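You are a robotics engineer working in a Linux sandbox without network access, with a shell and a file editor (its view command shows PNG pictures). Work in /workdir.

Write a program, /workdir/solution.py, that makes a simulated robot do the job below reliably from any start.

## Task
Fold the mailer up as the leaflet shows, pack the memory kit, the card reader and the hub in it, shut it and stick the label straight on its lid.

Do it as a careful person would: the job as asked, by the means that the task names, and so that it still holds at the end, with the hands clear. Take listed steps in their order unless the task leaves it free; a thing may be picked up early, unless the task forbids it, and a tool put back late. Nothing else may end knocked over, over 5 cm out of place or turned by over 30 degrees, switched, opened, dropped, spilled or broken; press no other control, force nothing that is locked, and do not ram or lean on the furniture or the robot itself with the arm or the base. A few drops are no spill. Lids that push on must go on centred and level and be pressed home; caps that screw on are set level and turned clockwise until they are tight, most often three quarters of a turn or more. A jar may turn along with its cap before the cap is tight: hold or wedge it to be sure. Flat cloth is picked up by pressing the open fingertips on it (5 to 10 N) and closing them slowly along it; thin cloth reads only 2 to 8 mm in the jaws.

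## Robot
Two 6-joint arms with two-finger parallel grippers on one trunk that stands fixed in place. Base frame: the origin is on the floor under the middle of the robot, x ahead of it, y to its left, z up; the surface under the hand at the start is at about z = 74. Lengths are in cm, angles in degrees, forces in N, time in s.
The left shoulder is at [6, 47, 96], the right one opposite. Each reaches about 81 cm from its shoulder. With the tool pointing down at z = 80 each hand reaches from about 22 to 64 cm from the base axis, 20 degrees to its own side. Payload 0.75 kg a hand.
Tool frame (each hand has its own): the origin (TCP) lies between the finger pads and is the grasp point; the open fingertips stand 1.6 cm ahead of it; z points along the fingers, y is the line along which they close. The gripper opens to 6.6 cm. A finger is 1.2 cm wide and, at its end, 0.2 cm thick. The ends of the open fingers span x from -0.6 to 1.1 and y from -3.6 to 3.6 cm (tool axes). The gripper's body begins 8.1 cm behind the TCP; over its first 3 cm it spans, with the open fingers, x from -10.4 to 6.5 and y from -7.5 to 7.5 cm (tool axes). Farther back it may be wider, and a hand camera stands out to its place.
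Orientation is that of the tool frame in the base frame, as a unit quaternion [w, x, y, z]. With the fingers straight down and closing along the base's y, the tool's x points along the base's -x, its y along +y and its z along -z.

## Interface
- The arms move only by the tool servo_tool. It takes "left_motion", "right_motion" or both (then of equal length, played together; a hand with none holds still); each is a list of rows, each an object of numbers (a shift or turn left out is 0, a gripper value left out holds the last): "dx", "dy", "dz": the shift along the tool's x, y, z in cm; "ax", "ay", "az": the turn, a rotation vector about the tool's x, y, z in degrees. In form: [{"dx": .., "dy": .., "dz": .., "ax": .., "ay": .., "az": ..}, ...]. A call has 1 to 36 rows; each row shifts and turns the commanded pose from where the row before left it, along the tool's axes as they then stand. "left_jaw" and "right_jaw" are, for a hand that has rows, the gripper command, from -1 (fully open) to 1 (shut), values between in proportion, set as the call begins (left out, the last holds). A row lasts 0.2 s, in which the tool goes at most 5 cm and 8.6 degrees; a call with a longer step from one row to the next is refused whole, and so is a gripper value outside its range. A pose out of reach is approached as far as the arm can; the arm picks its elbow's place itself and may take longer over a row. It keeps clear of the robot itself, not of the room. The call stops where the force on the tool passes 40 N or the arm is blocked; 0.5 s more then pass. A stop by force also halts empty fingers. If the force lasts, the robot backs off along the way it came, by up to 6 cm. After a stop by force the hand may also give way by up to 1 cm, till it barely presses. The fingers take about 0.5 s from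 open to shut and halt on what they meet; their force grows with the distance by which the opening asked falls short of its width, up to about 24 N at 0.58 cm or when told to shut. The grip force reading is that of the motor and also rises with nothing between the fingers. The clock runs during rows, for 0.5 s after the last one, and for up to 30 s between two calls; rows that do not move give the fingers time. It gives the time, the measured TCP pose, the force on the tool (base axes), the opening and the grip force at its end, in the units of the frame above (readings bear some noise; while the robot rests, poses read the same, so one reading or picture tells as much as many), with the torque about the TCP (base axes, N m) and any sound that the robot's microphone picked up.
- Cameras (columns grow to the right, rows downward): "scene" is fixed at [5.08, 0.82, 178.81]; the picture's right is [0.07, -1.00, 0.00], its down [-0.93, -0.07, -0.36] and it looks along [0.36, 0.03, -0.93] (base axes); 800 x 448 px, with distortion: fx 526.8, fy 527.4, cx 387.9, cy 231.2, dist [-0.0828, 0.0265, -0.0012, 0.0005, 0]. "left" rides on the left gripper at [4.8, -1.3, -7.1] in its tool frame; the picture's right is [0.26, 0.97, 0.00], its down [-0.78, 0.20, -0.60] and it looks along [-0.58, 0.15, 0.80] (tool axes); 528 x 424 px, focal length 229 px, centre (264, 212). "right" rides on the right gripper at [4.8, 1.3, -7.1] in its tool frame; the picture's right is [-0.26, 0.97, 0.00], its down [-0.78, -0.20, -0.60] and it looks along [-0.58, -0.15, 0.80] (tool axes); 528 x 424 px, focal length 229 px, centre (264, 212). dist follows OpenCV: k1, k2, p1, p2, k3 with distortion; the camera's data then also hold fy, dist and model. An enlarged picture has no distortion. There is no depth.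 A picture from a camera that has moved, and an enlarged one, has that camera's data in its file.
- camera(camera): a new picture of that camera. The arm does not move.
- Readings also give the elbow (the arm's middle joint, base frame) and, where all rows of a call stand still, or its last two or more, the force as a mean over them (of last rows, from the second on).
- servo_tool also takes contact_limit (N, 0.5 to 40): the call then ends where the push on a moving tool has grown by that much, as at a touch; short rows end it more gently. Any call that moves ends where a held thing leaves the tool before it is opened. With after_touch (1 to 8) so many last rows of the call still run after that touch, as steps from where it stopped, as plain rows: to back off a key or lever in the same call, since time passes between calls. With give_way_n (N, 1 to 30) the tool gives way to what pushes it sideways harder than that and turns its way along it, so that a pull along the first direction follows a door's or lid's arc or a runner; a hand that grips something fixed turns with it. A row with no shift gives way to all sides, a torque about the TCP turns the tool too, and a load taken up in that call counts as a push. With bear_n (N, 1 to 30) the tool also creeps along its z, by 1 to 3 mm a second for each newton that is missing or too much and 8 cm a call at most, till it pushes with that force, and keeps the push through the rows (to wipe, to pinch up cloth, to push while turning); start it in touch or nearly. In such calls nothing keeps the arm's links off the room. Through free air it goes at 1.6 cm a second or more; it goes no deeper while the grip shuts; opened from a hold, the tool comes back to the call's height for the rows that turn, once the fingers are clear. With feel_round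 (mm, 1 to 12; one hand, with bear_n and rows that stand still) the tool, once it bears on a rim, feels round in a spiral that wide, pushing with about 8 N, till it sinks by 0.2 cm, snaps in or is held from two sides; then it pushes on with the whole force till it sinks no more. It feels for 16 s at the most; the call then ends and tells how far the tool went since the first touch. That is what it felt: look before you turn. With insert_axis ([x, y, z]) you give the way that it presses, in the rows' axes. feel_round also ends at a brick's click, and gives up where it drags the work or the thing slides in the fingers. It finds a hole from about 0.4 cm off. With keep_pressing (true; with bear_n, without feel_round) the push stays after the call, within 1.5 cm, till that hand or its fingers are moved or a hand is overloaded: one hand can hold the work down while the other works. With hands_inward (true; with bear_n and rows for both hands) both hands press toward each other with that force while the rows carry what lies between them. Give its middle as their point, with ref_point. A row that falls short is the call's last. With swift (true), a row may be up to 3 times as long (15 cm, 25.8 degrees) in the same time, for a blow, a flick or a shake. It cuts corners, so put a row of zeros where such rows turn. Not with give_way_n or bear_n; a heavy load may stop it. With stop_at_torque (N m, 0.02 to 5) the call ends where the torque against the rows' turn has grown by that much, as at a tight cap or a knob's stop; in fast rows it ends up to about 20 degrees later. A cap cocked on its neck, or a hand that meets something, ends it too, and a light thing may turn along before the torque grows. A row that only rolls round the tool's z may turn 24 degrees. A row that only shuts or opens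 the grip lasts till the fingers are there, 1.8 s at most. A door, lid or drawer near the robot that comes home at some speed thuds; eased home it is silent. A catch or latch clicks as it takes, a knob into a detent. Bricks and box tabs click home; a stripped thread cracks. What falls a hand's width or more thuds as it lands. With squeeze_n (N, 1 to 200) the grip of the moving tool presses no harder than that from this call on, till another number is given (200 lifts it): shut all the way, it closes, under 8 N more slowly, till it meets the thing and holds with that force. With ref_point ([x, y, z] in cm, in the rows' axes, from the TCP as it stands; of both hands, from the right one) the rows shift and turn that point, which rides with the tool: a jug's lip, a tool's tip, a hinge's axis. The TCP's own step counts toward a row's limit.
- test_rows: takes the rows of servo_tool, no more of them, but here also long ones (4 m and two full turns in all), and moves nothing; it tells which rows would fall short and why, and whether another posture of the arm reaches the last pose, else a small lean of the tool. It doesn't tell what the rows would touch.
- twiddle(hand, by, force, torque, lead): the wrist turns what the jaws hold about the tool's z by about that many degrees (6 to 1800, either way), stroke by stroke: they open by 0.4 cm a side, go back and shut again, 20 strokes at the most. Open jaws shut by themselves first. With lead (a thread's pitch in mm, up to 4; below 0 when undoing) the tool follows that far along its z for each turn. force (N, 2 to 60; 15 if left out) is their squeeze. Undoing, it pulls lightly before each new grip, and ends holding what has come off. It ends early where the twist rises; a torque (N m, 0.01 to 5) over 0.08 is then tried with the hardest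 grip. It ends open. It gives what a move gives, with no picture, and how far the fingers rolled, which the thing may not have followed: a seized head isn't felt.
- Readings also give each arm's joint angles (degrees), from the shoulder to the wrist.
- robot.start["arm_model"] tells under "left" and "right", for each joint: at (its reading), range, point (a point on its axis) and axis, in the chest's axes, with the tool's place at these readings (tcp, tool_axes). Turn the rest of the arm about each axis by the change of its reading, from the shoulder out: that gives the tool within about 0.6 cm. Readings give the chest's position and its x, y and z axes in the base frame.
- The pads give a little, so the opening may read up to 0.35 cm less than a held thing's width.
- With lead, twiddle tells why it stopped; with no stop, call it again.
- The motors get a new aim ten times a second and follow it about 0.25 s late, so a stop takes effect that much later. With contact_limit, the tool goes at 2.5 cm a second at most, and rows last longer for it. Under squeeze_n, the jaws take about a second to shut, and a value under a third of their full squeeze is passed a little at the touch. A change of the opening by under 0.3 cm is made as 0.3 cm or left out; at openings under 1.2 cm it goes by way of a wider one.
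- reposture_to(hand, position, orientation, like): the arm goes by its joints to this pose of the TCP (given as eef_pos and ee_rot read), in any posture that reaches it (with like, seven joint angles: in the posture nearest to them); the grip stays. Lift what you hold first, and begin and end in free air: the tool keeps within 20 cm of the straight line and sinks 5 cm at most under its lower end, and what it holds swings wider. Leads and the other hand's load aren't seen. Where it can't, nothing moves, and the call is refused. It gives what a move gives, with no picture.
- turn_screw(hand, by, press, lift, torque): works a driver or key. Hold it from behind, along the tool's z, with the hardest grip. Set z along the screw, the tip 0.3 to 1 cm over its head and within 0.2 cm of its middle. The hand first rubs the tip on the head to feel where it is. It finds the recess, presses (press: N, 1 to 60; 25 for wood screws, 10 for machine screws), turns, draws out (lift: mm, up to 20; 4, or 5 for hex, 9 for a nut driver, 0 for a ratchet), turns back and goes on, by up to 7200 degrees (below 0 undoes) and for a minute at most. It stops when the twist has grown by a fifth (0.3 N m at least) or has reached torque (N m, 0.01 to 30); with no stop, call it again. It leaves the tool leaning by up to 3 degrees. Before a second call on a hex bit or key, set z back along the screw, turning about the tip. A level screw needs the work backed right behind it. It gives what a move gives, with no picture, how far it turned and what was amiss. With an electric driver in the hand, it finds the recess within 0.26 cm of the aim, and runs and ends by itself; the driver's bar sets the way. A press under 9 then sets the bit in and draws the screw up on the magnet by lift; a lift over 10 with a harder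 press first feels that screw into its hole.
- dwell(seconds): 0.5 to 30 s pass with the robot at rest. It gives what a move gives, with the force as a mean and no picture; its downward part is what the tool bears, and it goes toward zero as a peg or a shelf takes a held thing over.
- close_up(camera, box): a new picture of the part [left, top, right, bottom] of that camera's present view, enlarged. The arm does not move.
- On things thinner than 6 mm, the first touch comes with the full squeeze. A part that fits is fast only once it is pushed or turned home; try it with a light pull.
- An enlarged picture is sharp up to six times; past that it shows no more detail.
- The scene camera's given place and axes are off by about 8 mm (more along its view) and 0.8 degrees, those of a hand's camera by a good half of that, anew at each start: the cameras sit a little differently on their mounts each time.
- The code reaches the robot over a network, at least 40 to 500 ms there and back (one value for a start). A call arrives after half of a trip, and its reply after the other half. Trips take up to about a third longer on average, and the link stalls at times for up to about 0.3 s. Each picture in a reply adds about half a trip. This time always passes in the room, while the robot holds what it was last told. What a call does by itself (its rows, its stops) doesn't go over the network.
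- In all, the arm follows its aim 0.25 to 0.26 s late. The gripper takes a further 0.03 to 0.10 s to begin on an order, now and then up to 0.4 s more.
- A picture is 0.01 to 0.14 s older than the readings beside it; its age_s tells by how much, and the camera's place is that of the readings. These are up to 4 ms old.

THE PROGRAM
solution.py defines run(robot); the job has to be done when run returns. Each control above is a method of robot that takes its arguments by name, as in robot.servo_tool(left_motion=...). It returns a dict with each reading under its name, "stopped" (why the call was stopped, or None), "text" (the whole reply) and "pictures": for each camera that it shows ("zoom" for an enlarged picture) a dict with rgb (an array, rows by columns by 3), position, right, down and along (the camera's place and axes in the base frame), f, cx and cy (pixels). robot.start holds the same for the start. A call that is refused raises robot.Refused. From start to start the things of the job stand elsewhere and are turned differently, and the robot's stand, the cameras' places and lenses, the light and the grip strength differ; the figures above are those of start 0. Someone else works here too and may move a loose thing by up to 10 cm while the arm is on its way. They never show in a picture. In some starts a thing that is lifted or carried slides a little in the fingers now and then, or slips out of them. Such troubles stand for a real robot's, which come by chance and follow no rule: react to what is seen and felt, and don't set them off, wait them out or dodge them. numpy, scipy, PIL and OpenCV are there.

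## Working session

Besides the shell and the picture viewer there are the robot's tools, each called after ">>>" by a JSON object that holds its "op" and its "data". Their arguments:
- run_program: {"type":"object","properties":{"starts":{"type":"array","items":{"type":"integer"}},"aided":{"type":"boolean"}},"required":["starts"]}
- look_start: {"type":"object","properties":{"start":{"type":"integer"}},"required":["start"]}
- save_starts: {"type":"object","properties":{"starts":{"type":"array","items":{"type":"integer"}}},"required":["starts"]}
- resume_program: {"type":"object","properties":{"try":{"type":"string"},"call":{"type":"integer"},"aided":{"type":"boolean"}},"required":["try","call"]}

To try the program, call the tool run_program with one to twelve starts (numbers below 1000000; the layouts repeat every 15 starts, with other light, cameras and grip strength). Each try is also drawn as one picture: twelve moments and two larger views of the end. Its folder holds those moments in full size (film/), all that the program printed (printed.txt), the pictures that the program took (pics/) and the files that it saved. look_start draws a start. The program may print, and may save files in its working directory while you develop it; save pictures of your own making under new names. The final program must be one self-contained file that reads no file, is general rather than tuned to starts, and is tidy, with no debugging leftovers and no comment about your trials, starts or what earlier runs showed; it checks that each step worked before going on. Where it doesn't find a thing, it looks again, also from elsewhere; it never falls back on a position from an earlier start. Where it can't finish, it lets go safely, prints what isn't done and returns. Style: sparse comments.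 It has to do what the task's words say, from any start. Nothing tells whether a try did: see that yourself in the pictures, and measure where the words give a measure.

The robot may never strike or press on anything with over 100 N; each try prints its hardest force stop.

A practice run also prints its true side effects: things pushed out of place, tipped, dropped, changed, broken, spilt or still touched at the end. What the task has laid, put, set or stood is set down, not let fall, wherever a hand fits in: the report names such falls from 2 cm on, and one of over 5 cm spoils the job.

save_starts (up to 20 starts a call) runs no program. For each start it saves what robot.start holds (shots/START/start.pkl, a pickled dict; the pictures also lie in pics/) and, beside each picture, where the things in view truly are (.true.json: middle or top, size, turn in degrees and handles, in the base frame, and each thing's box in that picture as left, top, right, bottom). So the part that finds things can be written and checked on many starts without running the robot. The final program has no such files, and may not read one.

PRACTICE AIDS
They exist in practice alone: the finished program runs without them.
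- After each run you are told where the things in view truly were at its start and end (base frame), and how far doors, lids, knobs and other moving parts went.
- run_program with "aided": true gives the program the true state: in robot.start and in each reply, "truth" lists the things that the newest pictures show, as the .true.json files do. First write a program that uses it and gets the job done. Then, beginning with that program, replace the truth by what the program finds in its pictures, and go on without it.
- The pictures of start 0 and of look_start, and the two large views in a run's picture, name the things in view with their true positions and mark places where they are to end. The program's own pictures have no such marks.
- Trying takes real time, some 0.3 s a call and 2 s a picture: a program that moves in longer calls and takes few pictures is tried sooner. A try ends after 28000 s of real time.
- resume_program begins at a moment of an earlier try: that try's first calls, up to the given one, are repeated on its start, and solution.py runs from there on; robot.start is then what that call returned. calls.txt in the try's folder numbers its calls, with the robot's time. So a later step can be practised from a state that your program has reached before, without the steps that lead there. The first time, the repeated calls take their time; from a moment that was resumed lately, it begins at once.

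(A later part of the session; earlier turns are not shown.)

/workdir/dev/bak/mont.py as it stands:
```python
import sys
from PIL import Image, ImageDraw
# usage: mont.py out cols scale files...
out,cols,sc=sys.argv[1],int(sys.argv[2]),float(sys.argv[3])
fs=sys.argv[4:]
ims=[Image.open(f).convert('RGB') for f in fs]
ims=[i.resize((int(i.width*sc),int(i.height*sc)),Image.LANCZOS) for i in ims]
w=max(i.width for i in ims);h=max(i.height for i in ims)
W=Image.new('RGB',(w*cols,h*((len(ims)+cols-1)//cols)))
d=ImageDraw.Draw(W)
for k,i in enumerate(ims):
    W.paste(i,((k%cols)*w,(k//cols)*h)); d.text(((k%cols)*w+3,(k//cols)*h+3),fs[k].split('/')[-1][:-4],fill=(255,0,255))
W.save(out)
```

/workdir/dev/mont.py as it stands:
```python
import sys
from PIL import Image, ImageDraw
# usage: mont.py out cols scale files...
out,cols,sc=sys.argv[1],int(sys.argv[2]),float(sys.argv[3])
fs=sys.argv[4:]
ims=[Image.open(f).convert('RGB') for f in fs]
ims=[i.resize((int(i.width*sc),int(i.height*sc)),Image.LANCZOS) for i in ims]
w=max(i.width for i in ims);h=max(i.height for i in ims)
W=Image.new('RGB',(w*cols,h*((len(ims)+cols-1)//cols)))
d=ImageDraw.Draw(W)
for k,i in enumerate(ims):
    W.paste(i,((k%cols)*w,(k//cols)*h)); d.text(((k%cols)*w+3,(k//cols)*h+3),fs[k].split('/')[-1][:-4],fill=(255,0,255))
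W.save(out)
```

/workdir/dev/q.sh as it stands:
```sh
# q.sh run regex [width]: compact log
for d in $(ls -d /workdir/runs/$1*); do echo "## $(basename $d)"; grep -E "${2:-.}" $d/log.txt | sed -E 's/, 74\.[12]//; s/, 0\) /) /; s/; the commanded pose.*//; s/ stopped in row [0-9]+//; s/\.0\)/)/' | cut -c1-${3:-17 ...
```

>>> {"op": "resume_program", "data": {"try": "081_start48", "call": 686, "aided": true}}

```text
start 48: the program ran to its end; ended at 1096 s after 0 calls; force stops 0; side effects: none; picture: runs/091_start48/film.png
truly, at the start (base frame, cm): mailer middle [35.4, 11.3, 74.1], turned -87.0 degrees; memory kit middle [45.4, 42.0, 75.2], turned 82.0 degrees; mailer inside top [35.8, 11.3, 74.3], turned -87.0 degrees; card reader middle [52.9, 40.9, 75.2], turned 82.0 degrees; hub middle [60.5, 39.9, 75.2], turned 82.0 degrees; label middle [32.9, -32.3, 81.5], turned -95.0 degrees; mailer right front ear middle [27.4, -0.4, 74.1], turned to -0.0 degrees (shut 90.0, open 0.0); mailer right outer wall middle [35.9, -1.3, 74.1], turned to -0.0 degrees (shut 90.0, open 0.0); mailer right wall top middle [36.1, -4.8, 74.1], turned to 0.0 degrees (shut 90.0, open 0.0); mailer front wall middle [26.7, 10.9, 74.1], turned to 0.0 degrees (shut 90.0, open 0.0); mailer right inner wall middle [36.2, -8.4, 74.1], turned to 0.0 degrees (shut 90.0, open 0.0); mailer right back ear middle [44.4, 0.3, 74.1], turned to 0.0 degrees (shut 90.0, open 0.0); mailer back wall middle [44.0, 11.7, 74.1], turned to -0.0 degrees (shut 90.0, open 0.0); mailer left inner wall middle [34.5, 31.0, 74.1], turned to 0.0 degrees (shut 90.0, open 0.0); mailer left wall top middle [34.6, 27.5, 74.1], turned to 0.0 degrees (shut 90.0, open 0.0); mailer left front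 ear middle [26.3, 22.3, 74.1], turned to -0.0 degrees (shut 90.0, open 0.0)
truly, at the end (base frame, cm): mailer middle [32.2, 7.8, 74.1], turned -92.0 degrees; memory kit middle [32.3, 7.7, 75.1], turned 89.0 degrees; card reader middle [32.8, 8.2, 76.7], turned 88.0 degrees; hub middle [32.2, 8.1, 78.3], turned 88.0 degrees; label middle [32.9, -32.3, 81.5], turned -95.0 degrees; mailer right wall top middle [32.0, -1.2, 80.6], turned to 94.8 degrees (shut 90.0, open 0.0); mailer left wall top middle [32.5, 16.9, 80.7], turned to 82.0 degrees (shut 90.0, open 0.0); mailer right lid wing middle [39.1, -0.6, 86.2], turned to 88.1 degrees (shut 90.0, open 0.0); mailer left lid wing middle [39.6, 15.8, 86.2], turned to 90.2 degrees (shut 90.0, open 0.0); mailer right outer wall middle [32.0, -1.5, 77.4], turned to 89.6 degrees (shut 90.0, open 0.0); mailer left outer wall middle [32.5, 17.2, 77.4], turned to 89.6 degrees (shut 90.0, open 0.0); mailer right front ear middle [28.9, -1.1, 77.3], turned to 89.5 degrees (shut 90.0, open 0.0); mailer left front ear middle [29.5, 16.9, 77.3], turned to 89.5 degrees (shut 90.0, open 0.0); mailer left inner wall middle [32.5, 16.5, 77.5], turned to 97.3 degrees (shut 90.0, open 0.0); mailer right inner wall middle [32.0, -0.8, 77.4], turned to 84.6 degrees (shut 90.0, open 0.0); mailer right back ear middle [35.0, -1.3, 77.3], turned to 89.5 degrees (shut 90.0, open 0.0)
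truly, parts that move: mailer right front ear turns from 90 (shut) to 0 (open) degrees: -0 at the start, -0 to 89.5 on the way, 89.5 at the end; mailer right outer wall turns from 90 (shut) to 0 (open) degrees: -0 at the start, -0 to 89.6 on the way, 89.6 at the end; mailer right wall top turns from 90 (shut) to 0 (open) degrees: 0 at the start, 0 to 94.8 on the way, 94.8 at the end; mailer front wall turns from 90 (shut) to 0 (open) degrees: 0 at the start, 0 to 0 on the way, 0 at the end; mailer right inner wall turns from 90 (shut) to 0 (open) degrees: 0 at the start, 0 to 84.6 on the way, 84.6 at the end; mailer right back ear turns from 90 (shut) to 0 (open) degrees: 0 at the start, 0 to 89.5 on the way, 89.5 at the end; mailer back wall turns from 90 (shut) to 0 (open) degrees: -0 at the start, -0 to -0 on the way, -0 at the end; mailer left inner wall turns from 90 (shut) to 0 (open) degrees: 0 at the start, 0 to 97.3 on the way, 97.3 at the end
```

```bash
cd /workdir/dev; sh q.sh 091_start48 . 200; cd ../runs/091_start48/pics; python /workdir/dev/mont.py /tmp/a.png 3 0.6 $(ls *zoom.png | tail -10 | head -9)
```

```text
## 091_start48
resume 081_start48 23 0.6
== 23 [15] shutting the lid call 686 t1095
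[32.2, 8.1, 78.3]
STUCK x
```

View /tmp/a.png

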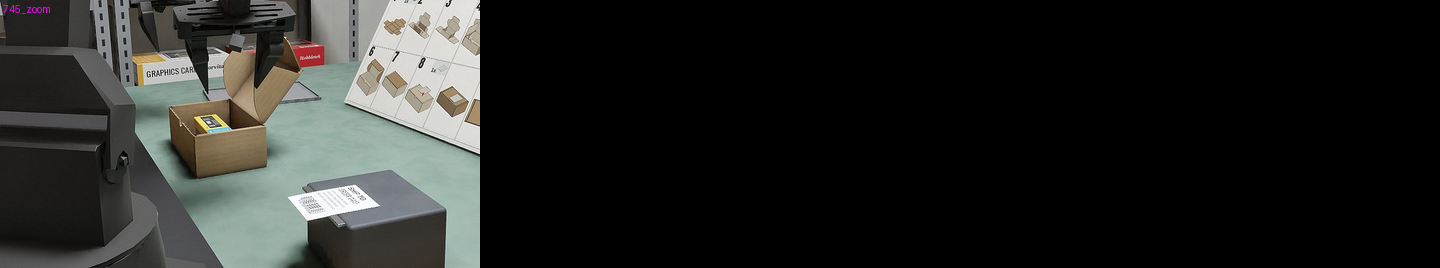

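```bash
cd /workdir/dev; ls -la; cat cfg.py; cat mk.sh; wc -l base.py kin.py model.py vis.py match.py mot.py fold.py place.py job.py steps.py ex.py
```

```text
total 408
drwxr-xr-x 3 agent agent  4096 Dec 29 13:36 .
drwxr-xr-x 8 agent agent  4096 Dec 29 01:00 ..
drwxr-xr-x 2 agent agent  4096 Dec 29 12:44 bak
-rw-r--r-- 1 agent agent   535 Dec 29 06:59 base.py
-rw-r--r-- 1 agent agent   778 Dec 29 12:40 c1.py
-rw-r--r-- 1 agent agent   623 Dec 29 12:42 c2.py
-rw-r--r-- 1 agent agent  1017 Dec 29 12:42 c3.py
-rw-r--r-- 1 agent agent  1088 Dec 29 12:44 c4.py
-rw-r--r-- 1 agent agent   759 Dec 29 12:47 c5.py
-rw-r--r-- 1 agent agent   227 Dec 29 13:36 cfg.py
-rw-r--r-- 1 agent agent  2617 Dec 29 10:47 data.py
-rw-r--r-- 1 agent agent   834 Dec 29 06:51 dbg.py
-rw-r--r-- 1 agent agent  3582 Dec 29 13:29 dry.py
-rw-r--r-- 1 agent agent  1543 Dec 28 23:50 e1.py
-rw-r--r-- 1 agent agent  1025 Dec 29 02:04 e10.py
-rw-r--r-- 1 agent agent   728 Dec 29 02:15 e11.py
-rw-r--r-- 1 agent agent   112 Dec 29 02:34 e12.py
-rw-r--r-- 1 agent agent   321 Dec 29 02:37 e13.py
-rw-r--r-- 1 agent agent   614 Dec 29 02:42 e14.py
-rw-r--r-- 1 agent agent   349 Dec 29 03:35 e15.py
-rw-r--r-- 1 agent agent   450 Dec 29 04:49 e16.py
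-rw-r--r-- 1 agent agent   332 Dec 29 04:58 e17.py
-rw-r--r-- 1 agent agent   432 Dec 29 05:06 e18.py
-rw-r--r-- 1 agent agent   154 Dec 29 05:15 e19.py
-rw-r--r-- 1 agent agent   756 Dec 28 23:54 e2.py
-rw-r--r-- 1 agent agent   148 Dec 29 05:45 e20.py
-rw-r--r-- 1 agent agent   684 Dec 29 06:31 e21.py
-rw-r--r-- 1 agent agent   317 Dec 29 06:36 e22.py
-rw-r--r-- 1 agent agent  1451 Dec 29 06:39 e23.py
-rw-r--r-- 1 agent agent   590 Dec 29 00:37 e3.py
-rw-r--r-- 1 agent agent   745 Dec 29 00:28 e4.py
-rw-r--r-- 1 agent agent  1074 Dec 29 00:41 e5.py
-rw-r--r-- 1 agent agent  1570 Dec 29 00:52 e6.py
-rw-r--r-- 1 agent agent   131 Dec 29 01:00 e7.py
-rw-r--r-- 1 agent agent  1596 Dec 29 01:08 e8.py
-rw-r--r-- 1 agent agent  1517 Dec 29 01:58 e9.py
-rw-r--r-- 1 agent agent  8439 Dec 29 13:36 ex.py
-rw-r--r-- 1 agent agent  4095 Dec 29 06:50 ex_066.py
-rw-r--r-- 1 agent agent 21002 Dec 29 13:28 fold.py
-rw-r--r-- 1 agent agent 15562 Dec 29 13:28 job.py
-rw-r--r-- 1 agent agent 14313 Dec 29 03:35 job_042.py
-rw-r--r-- 1 agent agent 20641 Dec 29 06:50 job_066.py
-rw-r--r-- 1 agent agent  2220 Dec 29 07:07 kin.py
-rw-r--r-- 1 agent agent   192 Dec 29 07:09 l.sh
-rwxr-xr-x 1 agent agent   302 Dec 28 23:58 last.sh
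-rw-r--r-- 1 agent agent  1764 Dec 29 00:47 lay.py
-rw-r--r-- 1 agent agent   390 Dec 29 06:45 lay2.py
-rw-r--r-- 1 agent agent   164 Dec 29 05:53 lf.sh
-rw-r--r-- 1 agent agent   205 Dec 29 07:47 load.py
-rw-r--r-- 1 agent agent   237 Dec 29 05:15 ls.sh
-rw-r--r-- 1 agent agent  2304 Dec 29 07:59 match.py
-rw-r--r-- 1 agent agent   127 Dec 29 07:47 mk.sh
-rw-r--r-- 1 agent agent  2614 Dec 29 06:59 model.py
-rw-r--r-- 1 agent agent  3095 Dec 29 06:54 model_066.py
-rw-r--r-- 1 agent agent   579 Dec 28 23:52 mont.py
-rw-r--r-- 1 agent agent  7110 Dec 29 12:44 mot.py
-rw-r--r-- 1 agent agent  7132 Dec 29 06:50 mot_066.py
-rw-r--r-- 1 agent agent  2975 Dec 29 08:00 place.py
-rw-r--r-- 1 agent agent  1419 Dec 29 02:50 plan.py
-rw-r--r-- 1 agent agent   267 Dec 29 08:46 q.sh
-rw-r--r-- 1 agent agent   512 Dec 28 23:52 rect.py
-rw-r--r-- 1 agent agent   258 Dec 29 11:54 s.sh
-rw-r--r-- 1 agent agent  2045 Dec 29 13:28 steps.py
-rw-r--r-- 1 agent agent  1002 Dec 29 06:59 tplan.py
-rw-r--r-- 1 agent agent  1092 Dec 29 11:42 tslab.py
-rw-r--r-- 1 agent agent   142 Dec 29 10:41 tv.sh
-rw-r--r-- 1 agent agent  1053 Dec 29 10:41 tvis.py
-rw-r--r-- 1 agent agent   452 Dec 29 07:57 v1.py
-rw-r--r-- 1 agent agent   653 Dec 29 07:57 v2.py
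-rw-r--r-- 1 agent agent   510 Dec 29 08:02 v3.py
-rw-r--r-- 1 agent agent   375 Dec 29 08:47 v4.py
-rw-r--r-- 1 agent agent  1535 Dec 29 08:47 v5.py
-rw-r--r-- 1 agent agent   405 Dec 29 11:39 v6.py
-rw-r--r-- 1 agent agent  1379 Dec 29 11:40 v7.py
-rw-r--r-- 1 agent agent   670 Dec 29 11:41 v8.py
-rw-r--r-- 1 agent agent 15351 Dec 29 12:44 vis.py
-rw-r--r-- 1 agent agent  8412 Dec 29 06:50 vis_066.py
ORACLE=False; RESUME=['081_start47','081_start48','081_start52']; WATCH=('mv:shove',); PEEK=('scene',)
ZOOM=lambda s,t:([0,0,5],24)
def _stop(s,*a): log(JOB.robot.things['hub']['centre']); raise Stuck('x')
STEPS[15].move=_stop
cd /workdir/dev; cat base.py kin.py model.py vis.py match.py mot.py fold.py place.py job.py steps.py ex.py $@ > ../solution.py
   11 base.py
   37 kin.py
   43 model.py
  208 vis.py
   29 match.py
  110 mot.py
  259 fold.py
   45 place.py
  221 job.py
   25 steps.py
  126 ex.py
 1114 total
```

```bash
cd /workdir/dev; cat job.py
```

```text
BASE=dict(x=0,y=0,yaw=0)
LABEL_HEIGHT=7.5
FEEDER=np.array([(x,y,z) for x in(-6.5,6.5) for y in(-4.5,10.5) for z in(0,8)])
TRAY_VIEWS=(42,26),(32,38),(46,44)
ROUND=(16,-2,20,5,0,0),(15,-4,14,10,-15,60),(14,-2,11,30,-15,95),(13,4,10.5,30,0,10),(15,9,13,25,10,-45),(17,9,16,5,-5,-70),(17,2,10.5,-5,0,-15),(16,-2,14,20,-10,35)
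BY={'left':HANDS,'right':HANDS[::-1]}
def shown(fit,share=.5): return fit['hits']>30 and fit['share']>share
def nearest_turn(yaw,to): return to+(yaw-to+90)%180-90
class Job(Folder):
    def __init__(s,robot):
        super().__init__(robot); s.tray=s.label=None; s.packed=[]; s.labelled=False; s.tried=[]; s.finished=set()
    def look_round(s,poses):
        views={h:[] for h in HANDS}; s.tip(left=0,right=0)
        for u,v,z,lean,tv,roll in poses:
            s.mv(free=True,jaw=dict(left=OPEN,right=OPEN),**{h:((SIDE[h]*u,v,z),outward(h,lean,tv,roll)) for h in HANDS})
            for h in HANDS: views[h].append(s.hand_view(h))
        return views
    def find_blank(s):
        for x,y in((36,4),(40,16),(34,-8)):
            s.frame(dict(x=x,y=y,yaw=-90)); views=sum(s.look_round([(16,0,25,5,0,0)]).values(),[s.scene_view()])
            for v in views: v.sd=np.repeat(.8,6)
            st,fit=max((MAILER.fit([v],MAILER.search([v],dict(x=37,y=3,yaw=-90),22,60),dict(x=5,y=5,yaw=10),(16,10,6,4,3)) for v in views),key=lambda f:f[1]['hits'])
            if fit['hits']>120: return st
        raise Stuck('the mailer is not to be seen')
    def calibrate(s):
        """Both hands look at the flat blank from all round; that gives its place and the errors of their joints and cameras."""
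        st=s.find_blank(); s.frame(dict(x=35,y=st['y']*.6,yaw=-90)); views=s.look_round(ROUND); fingers={}; edges=[]; fixes=[]
        for k,h in enumerate(HANDS):
            a=s.arm[h]; grey=np.percentile([v.im[...,1] for v in views[h]],75,axis=0)
            mount,fingers[h]=fit_mount(views[h][0],grey,a.eye,a.width); fixes.append(np.r_[np.zeros(6),mount,0,0,0])
            for v in views[h]:
                v.pos0,v.R0,v.pivot=a.camera(v.q,fixes[k]); v.sd=np.repeat((4,2),3)
                _,fit=MAILER.fit([v],MAILER.search([v],st,6,9),{},(30,24,16,10,6,4,3))
                if shown(fit,.35) and fit['rms']<1.3: edges.append((k,v,*fit['found'][0][1:]))
        if min(sum(e[0]==k for e in edges) for k in(0,1))<5: return False
        x=np.r_[st['x'],st['y'],st['yaw'],np.ravel(fixes)]; x0=np.r_[x[:3],np.zeros(30)]
        sd=np.r_[3,3,3,np.tile(np.r_[.7,.7,.7,3,3,3,MOUNT_SD,.3,.3,.3],2)]
        def errors(x):
            for k,v,p,px,n,noise in edges:
                c,R,_=s.arm[HANDS[k]].camera(v.q,x[3+15*k:18+15*k]); yield ((v.pixel((p@Rz(x[2]).T+[x[0],x[1],TABLE]-c)@R)-px)*n).sum(1)/noise/2
        def residual(x): return np.concatenate([(x-x0)/sd,*(2*fingers[h](x[9+15*k:15+15*k]) for k,h in enumerate(HANDS)),*errors(x)])
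        x=least_squares(residual,x,loss='soft_l1',x_scale=sd,max_nfev=30).x; s.worst=max(np.abs(e).mean() for e in errors(x))
        if s.worst>2.5: return False
        for k,h in enumerate(HANDS): a=s.arm[h]; a.fix=x[3+15*k:18+15*k].copy(); a.chain=a.corrected(a.fix)
        s.st.update(zip(('x','y','yaw'),x)); s.frame(); scene=s.scene_view(s.c+s.G@[0,7,0],48); scene.sd=np.repeat(.8,6)
        if shown(MAILER.fit([scene],s.st,{},(30,20,12,8,5,3))[1],.25): s.scene_fix=scene.fix; s.scene_sd=.1,.1
        return True
    def overlook(s,h,spots):
        s.tip(**{h:0}); s.frame(BASE); views=[]
        for x,y in spots:
            s.mv(free=True,jaw={h:OPEN},**{h:((x,y,26),ori(180,12))}); views.append(s.hand_view(h,(.5,.2)))
        s.frame(); return views
    def locate(s,slab,views,z,*area):
        pose,score=slab.locate(views,z,*area)
        pose,fit=slab.fit(views,pose,dict(x=1,y=1,yaw=5),(10,6,4,3))
        return pose if score>.3 and fit['share']>.15 else None
    def find_item(s,name):
        for spots in(TRAY_VIEWS,[(32,56),(32,22),(44,16)],[(34,6),(50,56)]):
            pose=s.locate(ITEMS[name],s.overlook('left',spots),TABLE+.3,(20,70),(-15,68),True)
            if pose: return pose
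        raise Stuck(f'the {name} is not to be seen')
    def find_label(s):
        for spot in((30,-32),(38,-40),(36,-22)):
            views=s.overlook('right',[spot]); views.append(s.scene_view()); views[-1].sd+=.2
            pose=s.locate(LABEL,views,TABLE+LABEL_HEIGHT,(24,58),(-52,-14))
            if pose: return {**pose,'yaw':nearest_turn(pose['yaw'],-90)}
        raise Stuck('the label is not to be seen')
    def survey(s):
        views=s.overlook('left',TRAY_VIEWS); s.items={n:s.locate(slab,views,TABLE+.4,(22,68),(10,68),True) for n,slab in ITEMS.items()}
        s.items={n:pose or s.find_item(n) for n,pose in s.items.items()}; s.label=s.find_label()
        x,y=np.median([(p['x'],p['y']) for p in s.items.values()],axis=0)
        s.tray=TRAY.fit(views,dict(x=x,y=y,z=TABLE,yaw=s.items['card reader']['yaw']),dict(x=1,y=1,yaw=3),(16,10,6,4))[0]
        s.park()
    def obstacles(s):
        x,y=Rz(s.label['yaw'])[:2,1]*4.2
        return [(s.tray,TRAY.half,2),({**s.label,'x':s.label['x']+x,'y':s.label['y']+y},(6,5.9),LABEL_HEIGHT)]
    def card_margin(s,card,xy,yaw): return np.min([box_distance(placed(card,xy,yaw),b) for b in s.obstacles()],0)
    def observe(s,*kinds,**expected):
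        views=s.take_views(kinds); views.append(s.scene_view(s.c+s.G@[0,5,3],44))
        for v in views: v.fill(v.hidden,FEEDER@Rz(s.label['yaw']).T+[s.label['x'],s.label['y'],TABLE])
        s.st=s.estimate(views,expected); s.frame()
    def estimate(s,views,expected): return match_folds(views,s.st,expected)
    def drag(s,route):
        """Slides the flat blank under two fingertips."""
        spot={h:min([(sd*12.5,0,.3),(sd*6.5,8.6,.3),(sd*6.5,-8.6,.3)],key=lambda p:max(abs((s.c+s.G@p)[0]-36.5),9)) for h,sd in SIDE.items()}; s.tip(left=0,right=0)
        def touch(st,z=0): return {h:(Rz(st['yaw'])@spot[h]+[st['x'],st['y'],z],Rz(-90)@outward(h,30,4)) for h in HANDS}
        s.frame(BASE); s.mv(free=True,jaw=dict(left=0,right=0),**touch(s.st,8)); s.land(**touch(s.st)); s.press(left=(0,0,-7),right=(0,0,-7))
        for goal in route:
            d={h:touch(goal)[h][0]-s.at(h)[0] for h in HANDS}
            s.mv(step=.8,force={h:3*d[h]/max(np.linalg.norm(d[h]),1)+[0,0,-7] for h in HANDS},**touch(goal))
        s.press(left=(0,0,0),right=(0,0,0)); s.mv(step=1.5,**touch(route[-1],3))
    def carry(s,route):
        """Slides the mailer by its front wall."""
        h,o=BY['left' if s.st['y']+route[-1]['y']>0 else 'right']; R=outward(h,15); p=on_panel(s.st,'front',SIDE[h]*3.5,-10.3); s.tip(**{h:0})
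        s.mv(free=True,jaw={h:4.5},**{h:(p+[0,-1,9],R)}); s.land(**{h:(p,R)})
        if s.pinch(h):
            p=on_panel(dict(front=87),'front',SIDE[h]*3.5,-10.3)
            for goal in route: s.frame(goal); s.mv(step=1,**{h:(p,R),o:viewpoint(o)})
        s.grip(**{h:3.5}); s.mv(free=True,**{h:(p+[0,0,8],R)})
    def shove(s,route):
        """Slides the box between both hands."""
        def ends(u,z=2.6): return {h:((sd*u,0,z),outward(h,45)) for h,sd in SIDE.items()}
        s.tip(left=0,right=0); s.mv(free=True,jaw=dict(left=5.5,right=5.5),**ends(15,9)); s.mv(free=True,step=2,**ends(11.5)); s.mv(step=.4,**ends(9.8))
        for goal in[s.st]+route: s.frame(goal); s.mv(step=.8,force={h:(-sd*7,0,0) for h,sd in SIDE.items()},**ends(9.7))
        s.press(left=(0,0,0),right=(0,0,0)); s.mv(step=1,**ends(11.5)); s.mv(free=True,**ends(15,9))
    def route(s,goal):
        """The straight way to the goal, or one with a corner where that keeps the mailer off the tray and the feeder."""
        card=card_points(s.st); a,b=(np.array([p['x'],p['y']]) for p in(s.st,goal)); vias=np.vstack([(a+b)/2,PLACES]); yaws=[s.st['yaw'],(s.st['yaw']+goal['yaw'])/2,goal['yaw']]
        clear=np.min([s.card_margin(card,p+(vias-p)*t,yaw+(yaws[1]-yaw)*t) for p,yaw in((a,yaws[0]),(b,yaws[2])) for t in(.33,.67,1)],0)
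        x,y=vias[np.argmax(np.minimum(clear,.5)-.05*(np.linalg.norm(vias-a,axis=1)+np.linalg.norm(vias-b,axis=1)))]
        return [dict(x=x,y=y,yaw=yaws[1]),goal]
    def plan(s):
        """For each step and place of the mailer, what it costs to do that step there and the later ones after it."""
        st=dict.fromkeys(HINGES,0.); later=np.zeros((len(TURNS),len(PLACES))); s.ways={}; s.costs={}
        for step in STEPS: s.ways[step.name]=[Rehearsal(st,step,hands) for hands in step.hands]; st=s.ways[step.name][0].st
        for step in reversed(STEPS):
            cost=later+[penalty(np.max([w.margin(s,PLACES,yaw) for w in s.ways[step.name]],0),yaw) for yaw in TURNS]
            s.costs[step.name]=cost,later; later=np.minimum(cost,cost.min()+MOVE_COST)
    def position(s,step):
        """Moves the mailer if the step needs that, and tells which hand is to work and which to hold."""
        cost,later=s.costs[step.name]
        for attempt in range(4):
            xy=np.array([[s.st['x'],s.st['y']]]); yaw=s.st['yaw']; far=np.linalg.norm(PLACES-xy,axis=1); turn=np.abs(TURNS-yaw)
            margin,hands=max((w.margin(s,xy,yaw)[0],w.hands) for w in s.ways[step.name])
            if attempt==3 or penalty(margin,yaw)+later[turn.argmin(),far.argmin()]<cost.min()+MOVE_COST*(1+attempt**2): return hands
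            i,j=np.unravel_index(np.argmin(cost+.005*far),cost.shape); goal=dict(x=PLACES[j,0],y=PLACES[j,1],yaw=TURNS[i])
            s.park(); standing=s.st['front']>50
            (s.shove if s.st['flap']>30 else s.carry if standing else s.drag)(s.route(goal))
            s.st.update(goal); s.frame(); s.observe('side',**dict(front=86) if standing and s.st['outerL']<78 else {})
    def sight_item(s,name,h):
        """Brings the open hand over the item, looking at it on the way down; returns the hand's orientation."""
        slab=ITEMS[name]; R=ori(0)
        for _ in range(4):
            pose={**s.items[name],'yaw':nearest_turn(s.items[name]['yaw'],150)}
            for back,height in((6,14),(2,5.5)):
                s.frame(pose); s.mv(free=True,jaw={h:OPEN},**{h:((back,0,height),R)}); view=s.hand_view(h,(.1,.05))
                pose,fit=slab.fit([view],pose,dict(x=1.5,y=1.5,yaw=6,z=.15),(20,12,8,5,3))
                if not shown(fit,.35): break
            else:
                s.items[name]=pose; s.frame(pose); return R
            s.items[name]=s.find_item(name)
        raise Stuck(f'the {name} does not stay in sight')
    def pick(s,name,h):
        s.tip(**{h:0}); R=s.sight_item(name,h); p=np.array([0,0,s.items[name]['z']-TABLE+.4]); width=2*ITEMS[name].half[1]
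        s.mv(step=1,free=True,**{h:(p+[0,0,2],R)}); s.mv(step=.4,**{h:(p,R)})
        if s.lag(h)[2]<.6: s.mv(rows=8,jaw={h:0},kw=dict(squeeze_n=10),**{h:(p,R)})
        s.carrying=-.7<s.arm[h].width-width<.3
        if not s.carrying: s.grip(**{h:OPEN})
        s.mv(step=1,**{h:(p+[0,0,4],R)}); return s.holds(name,h)
    def holds(s,name,h):
        s.carrying=s.carrying and s.arm[h].width>2*ITEMS[name].half[1]-1; return s.carrying
    def in_hand(s,name,h):
        """Where the middle of the held item's foot lies from the fingertips; small differences from the grasp are noise."""
        p,R=s.at(h,True); c=s.c+s.G@p; x=s.G@R[:,0]; pose=dict(x=c[0],y=c[1],z=c[2]-.4,yaw=np.degrees(np.arctan2(x[1],x[0])))
        pose,fit=ITEMS[name].fit([s.hand_view(h,(.1,.05))],pose,dict(x=1,y=1,z=.2,yaw=2,pitch=4),(20,12,8,5,3))
        slid=s.G.T@([pose[k] for k in'xyz']-c)+[0,0,.4]
        return slid*shown(fit,.3)*ramp(np.abs(slid),.4,1.2)-[0,0,.4]
    def set_down(s,h,p,R):
        s.mv(step=.4,**{h:(p+[0,0,.4],R)})
        for z in(0,-.3,-.6,-.9):
            s.mv(step=.15,force={h:(0,0,-2)},**{h:(p+[0,0,z],R)})
            if s.lag(h)[2]>.15: break
        p=s.at(h,True)[0]; s.mv(force={h:(0,0,0)},**{h:(p,R)}); s.carrying=False
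        s.mv(rows=5,jaw={h:min(s.arm[h].width+1.2,OPEN)},kw=dict(squeeze_n=200),**{h:(p,R)}); s.mv(step=1,**{h:((*p[:2],9),R)})
    def lower_in(s,name,h,spot):
        """Lowers the held item to just over its spot in the box; where it meets something, it is lifted and sighted anew."""
        R=outward(h)
        for _ in range(3):
            p=spot-s.in_hand(name,h); above=(*p[:2],9),R; s.mv(step=1.5,**{h:[above,(p+[0,0,1],R)]})
            if not s.holds(name,h): return
            if s.lag(h)[2]<.8: return s.set_down(h,p,R)
            s.mv(step=1.5,**{h:above})
        s.put_back(h); raise Stuck(f'the {name} does not go into the box')
    def put_back(s,h):
        R=outward(h); s.mv(step=1.5,**{h:[((0,-3.3,9),R),((SIDE[h]*20,-4,9),R)]}); s.set_down(h,np.array([SIDE[h]*20,-4,.4]),R)
    def pack(s,h,o,name):
        spot=np.array([.35,0,.3+1.6*len(s.packed)]); R=outward(h); s.park()
        if s.pick(name,h):
            s.frame(); s.mv(step=2,**{h:((SIDE[h]*22,-4,6),R)})
            if s.holds(name,h): s.item_path(h,o)
            if s.holds(name,h): s.lower_in(name,h,spot)
        s.carrying=False; s.frame(); p=s.at(h)[0]
        s.mv(free=True,kw=dict(squeeze_n=200),**{h:[((*p[:2],11),None),((min(p[0],-2),-3,13),R)]})
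        s.items[name]=pose=s.look_in_box(name,h,spot[2]) or s.find_item(name)
        if box_distance(np.array([[pose['x'],pose['y'],0]]),(s.st,(7,4),7))<0: s.packed.append(name)
        s.observe('side')
    def look_in_box(s,name,h,z):
        x,y=s.c[:2]; views=[]
        for p,R in((-2,-1,13),outward(h,-5)),((-6,-2,13),outward(h,15)):
            s.mv(free=True,jaw={h:OPEN},**{h:(p,R)}); views.append(s.hand_view(h))
            if pose:=s.locate(ITEMS[name],views,TABLE+z,(x-4,x+4),(y-5,y+5)): return pose
    def pick_label(s,h):
        s.label=s.find_label(); s.frame(s.label); s.tip(**{h:0}); R=LABEL_TOOL; p=LABEL_GRIP+[0,0,LABEL_HEIGHT]; back=R[:,2]*[1,1,0]
        s.mv(free=True,jaw={h:2.6},**{h:[((0,-3,20),across(h,20)),(p-back*3+[0,0,8],R),(p-back*4.5+[0,-1,0],R)]})
        s.mv(step=.5,**{h:(p,R)}); s.grip(**{h:1.3}); s.grip(**{h:0}); s.carrying=True
        s.mv(step=.4,**{h:[(p+[0,v,z],R) for v,z in((0,1),(.5,3),(1,5),(1,8))]}); s.frame()
    def sight_label(s,views,height,pitch):
        """The label's place over the lid and its turn from straight, if it shows there."""
        c=s.c+s.G@(LABEL_SPOT+[0,0,height]); guess=dict(x=c[0],y=c[1],z=c[2],yaw=s.st['yaw'],pitch=pitch)
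        pose,fit=LABEL.fit(views,guess,dict(x=1,y=1,z=.5,yaw=6,pitch=8,roll=5),(30,20,12,8,5,3))
        if shown(fit,.4): return s.G.T@([pose[k] for k in'xyz']-s.c),pose['yaw']-s.st['yaw']
    def stick_label(s,h,o):
        s.pick_label(h); p=LABEL_SPOT+LABEL_GRIP; R=LABEL_TOOL
        s.mv(free=True,step=2,**{h:(p+[0,0,5.5],R),o:((-2,0,17),outward(o,15))})
        centre,turn=s.sight_label([s.hand_view(o)],4.8,-25) or (LABEL_SPOT,0)
        s.lay_label(h,o,LABEL_SPOT+Rz(-turn)@((p-centre)*[1,1,0]),Rz(-turn)@R)
        s.observe('side'); s.labelled=bool(s.sight_label(s.take_views(['front','side']),0,0))
    def work(s):
        if not any(s.calibrate() for _ in range(3)): raise Stuck('the hands do not see the mailer well enough')
        s.survey(); s.plan(); s.observe('side')
        s.carry_on()
    def undone(s):
        """The steps still to do, with those that have come undone."""
        s.finished={k.name for k in STEPS if (k.kept if k.name in s.finished else k.done)(s) and k.name in s.tried}
        return [k for k in STEPS if k.name not in s.finished]
    def carry_on(s):
        while todo:=s.undone():
            step=todo[0]; s.tried.append(step.name)
            if s.tried.count(step.name)>step.tries: raise Stuck(f'{step.name} did not work')
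            step.move(s,*s.position(step))
        s.park()
```

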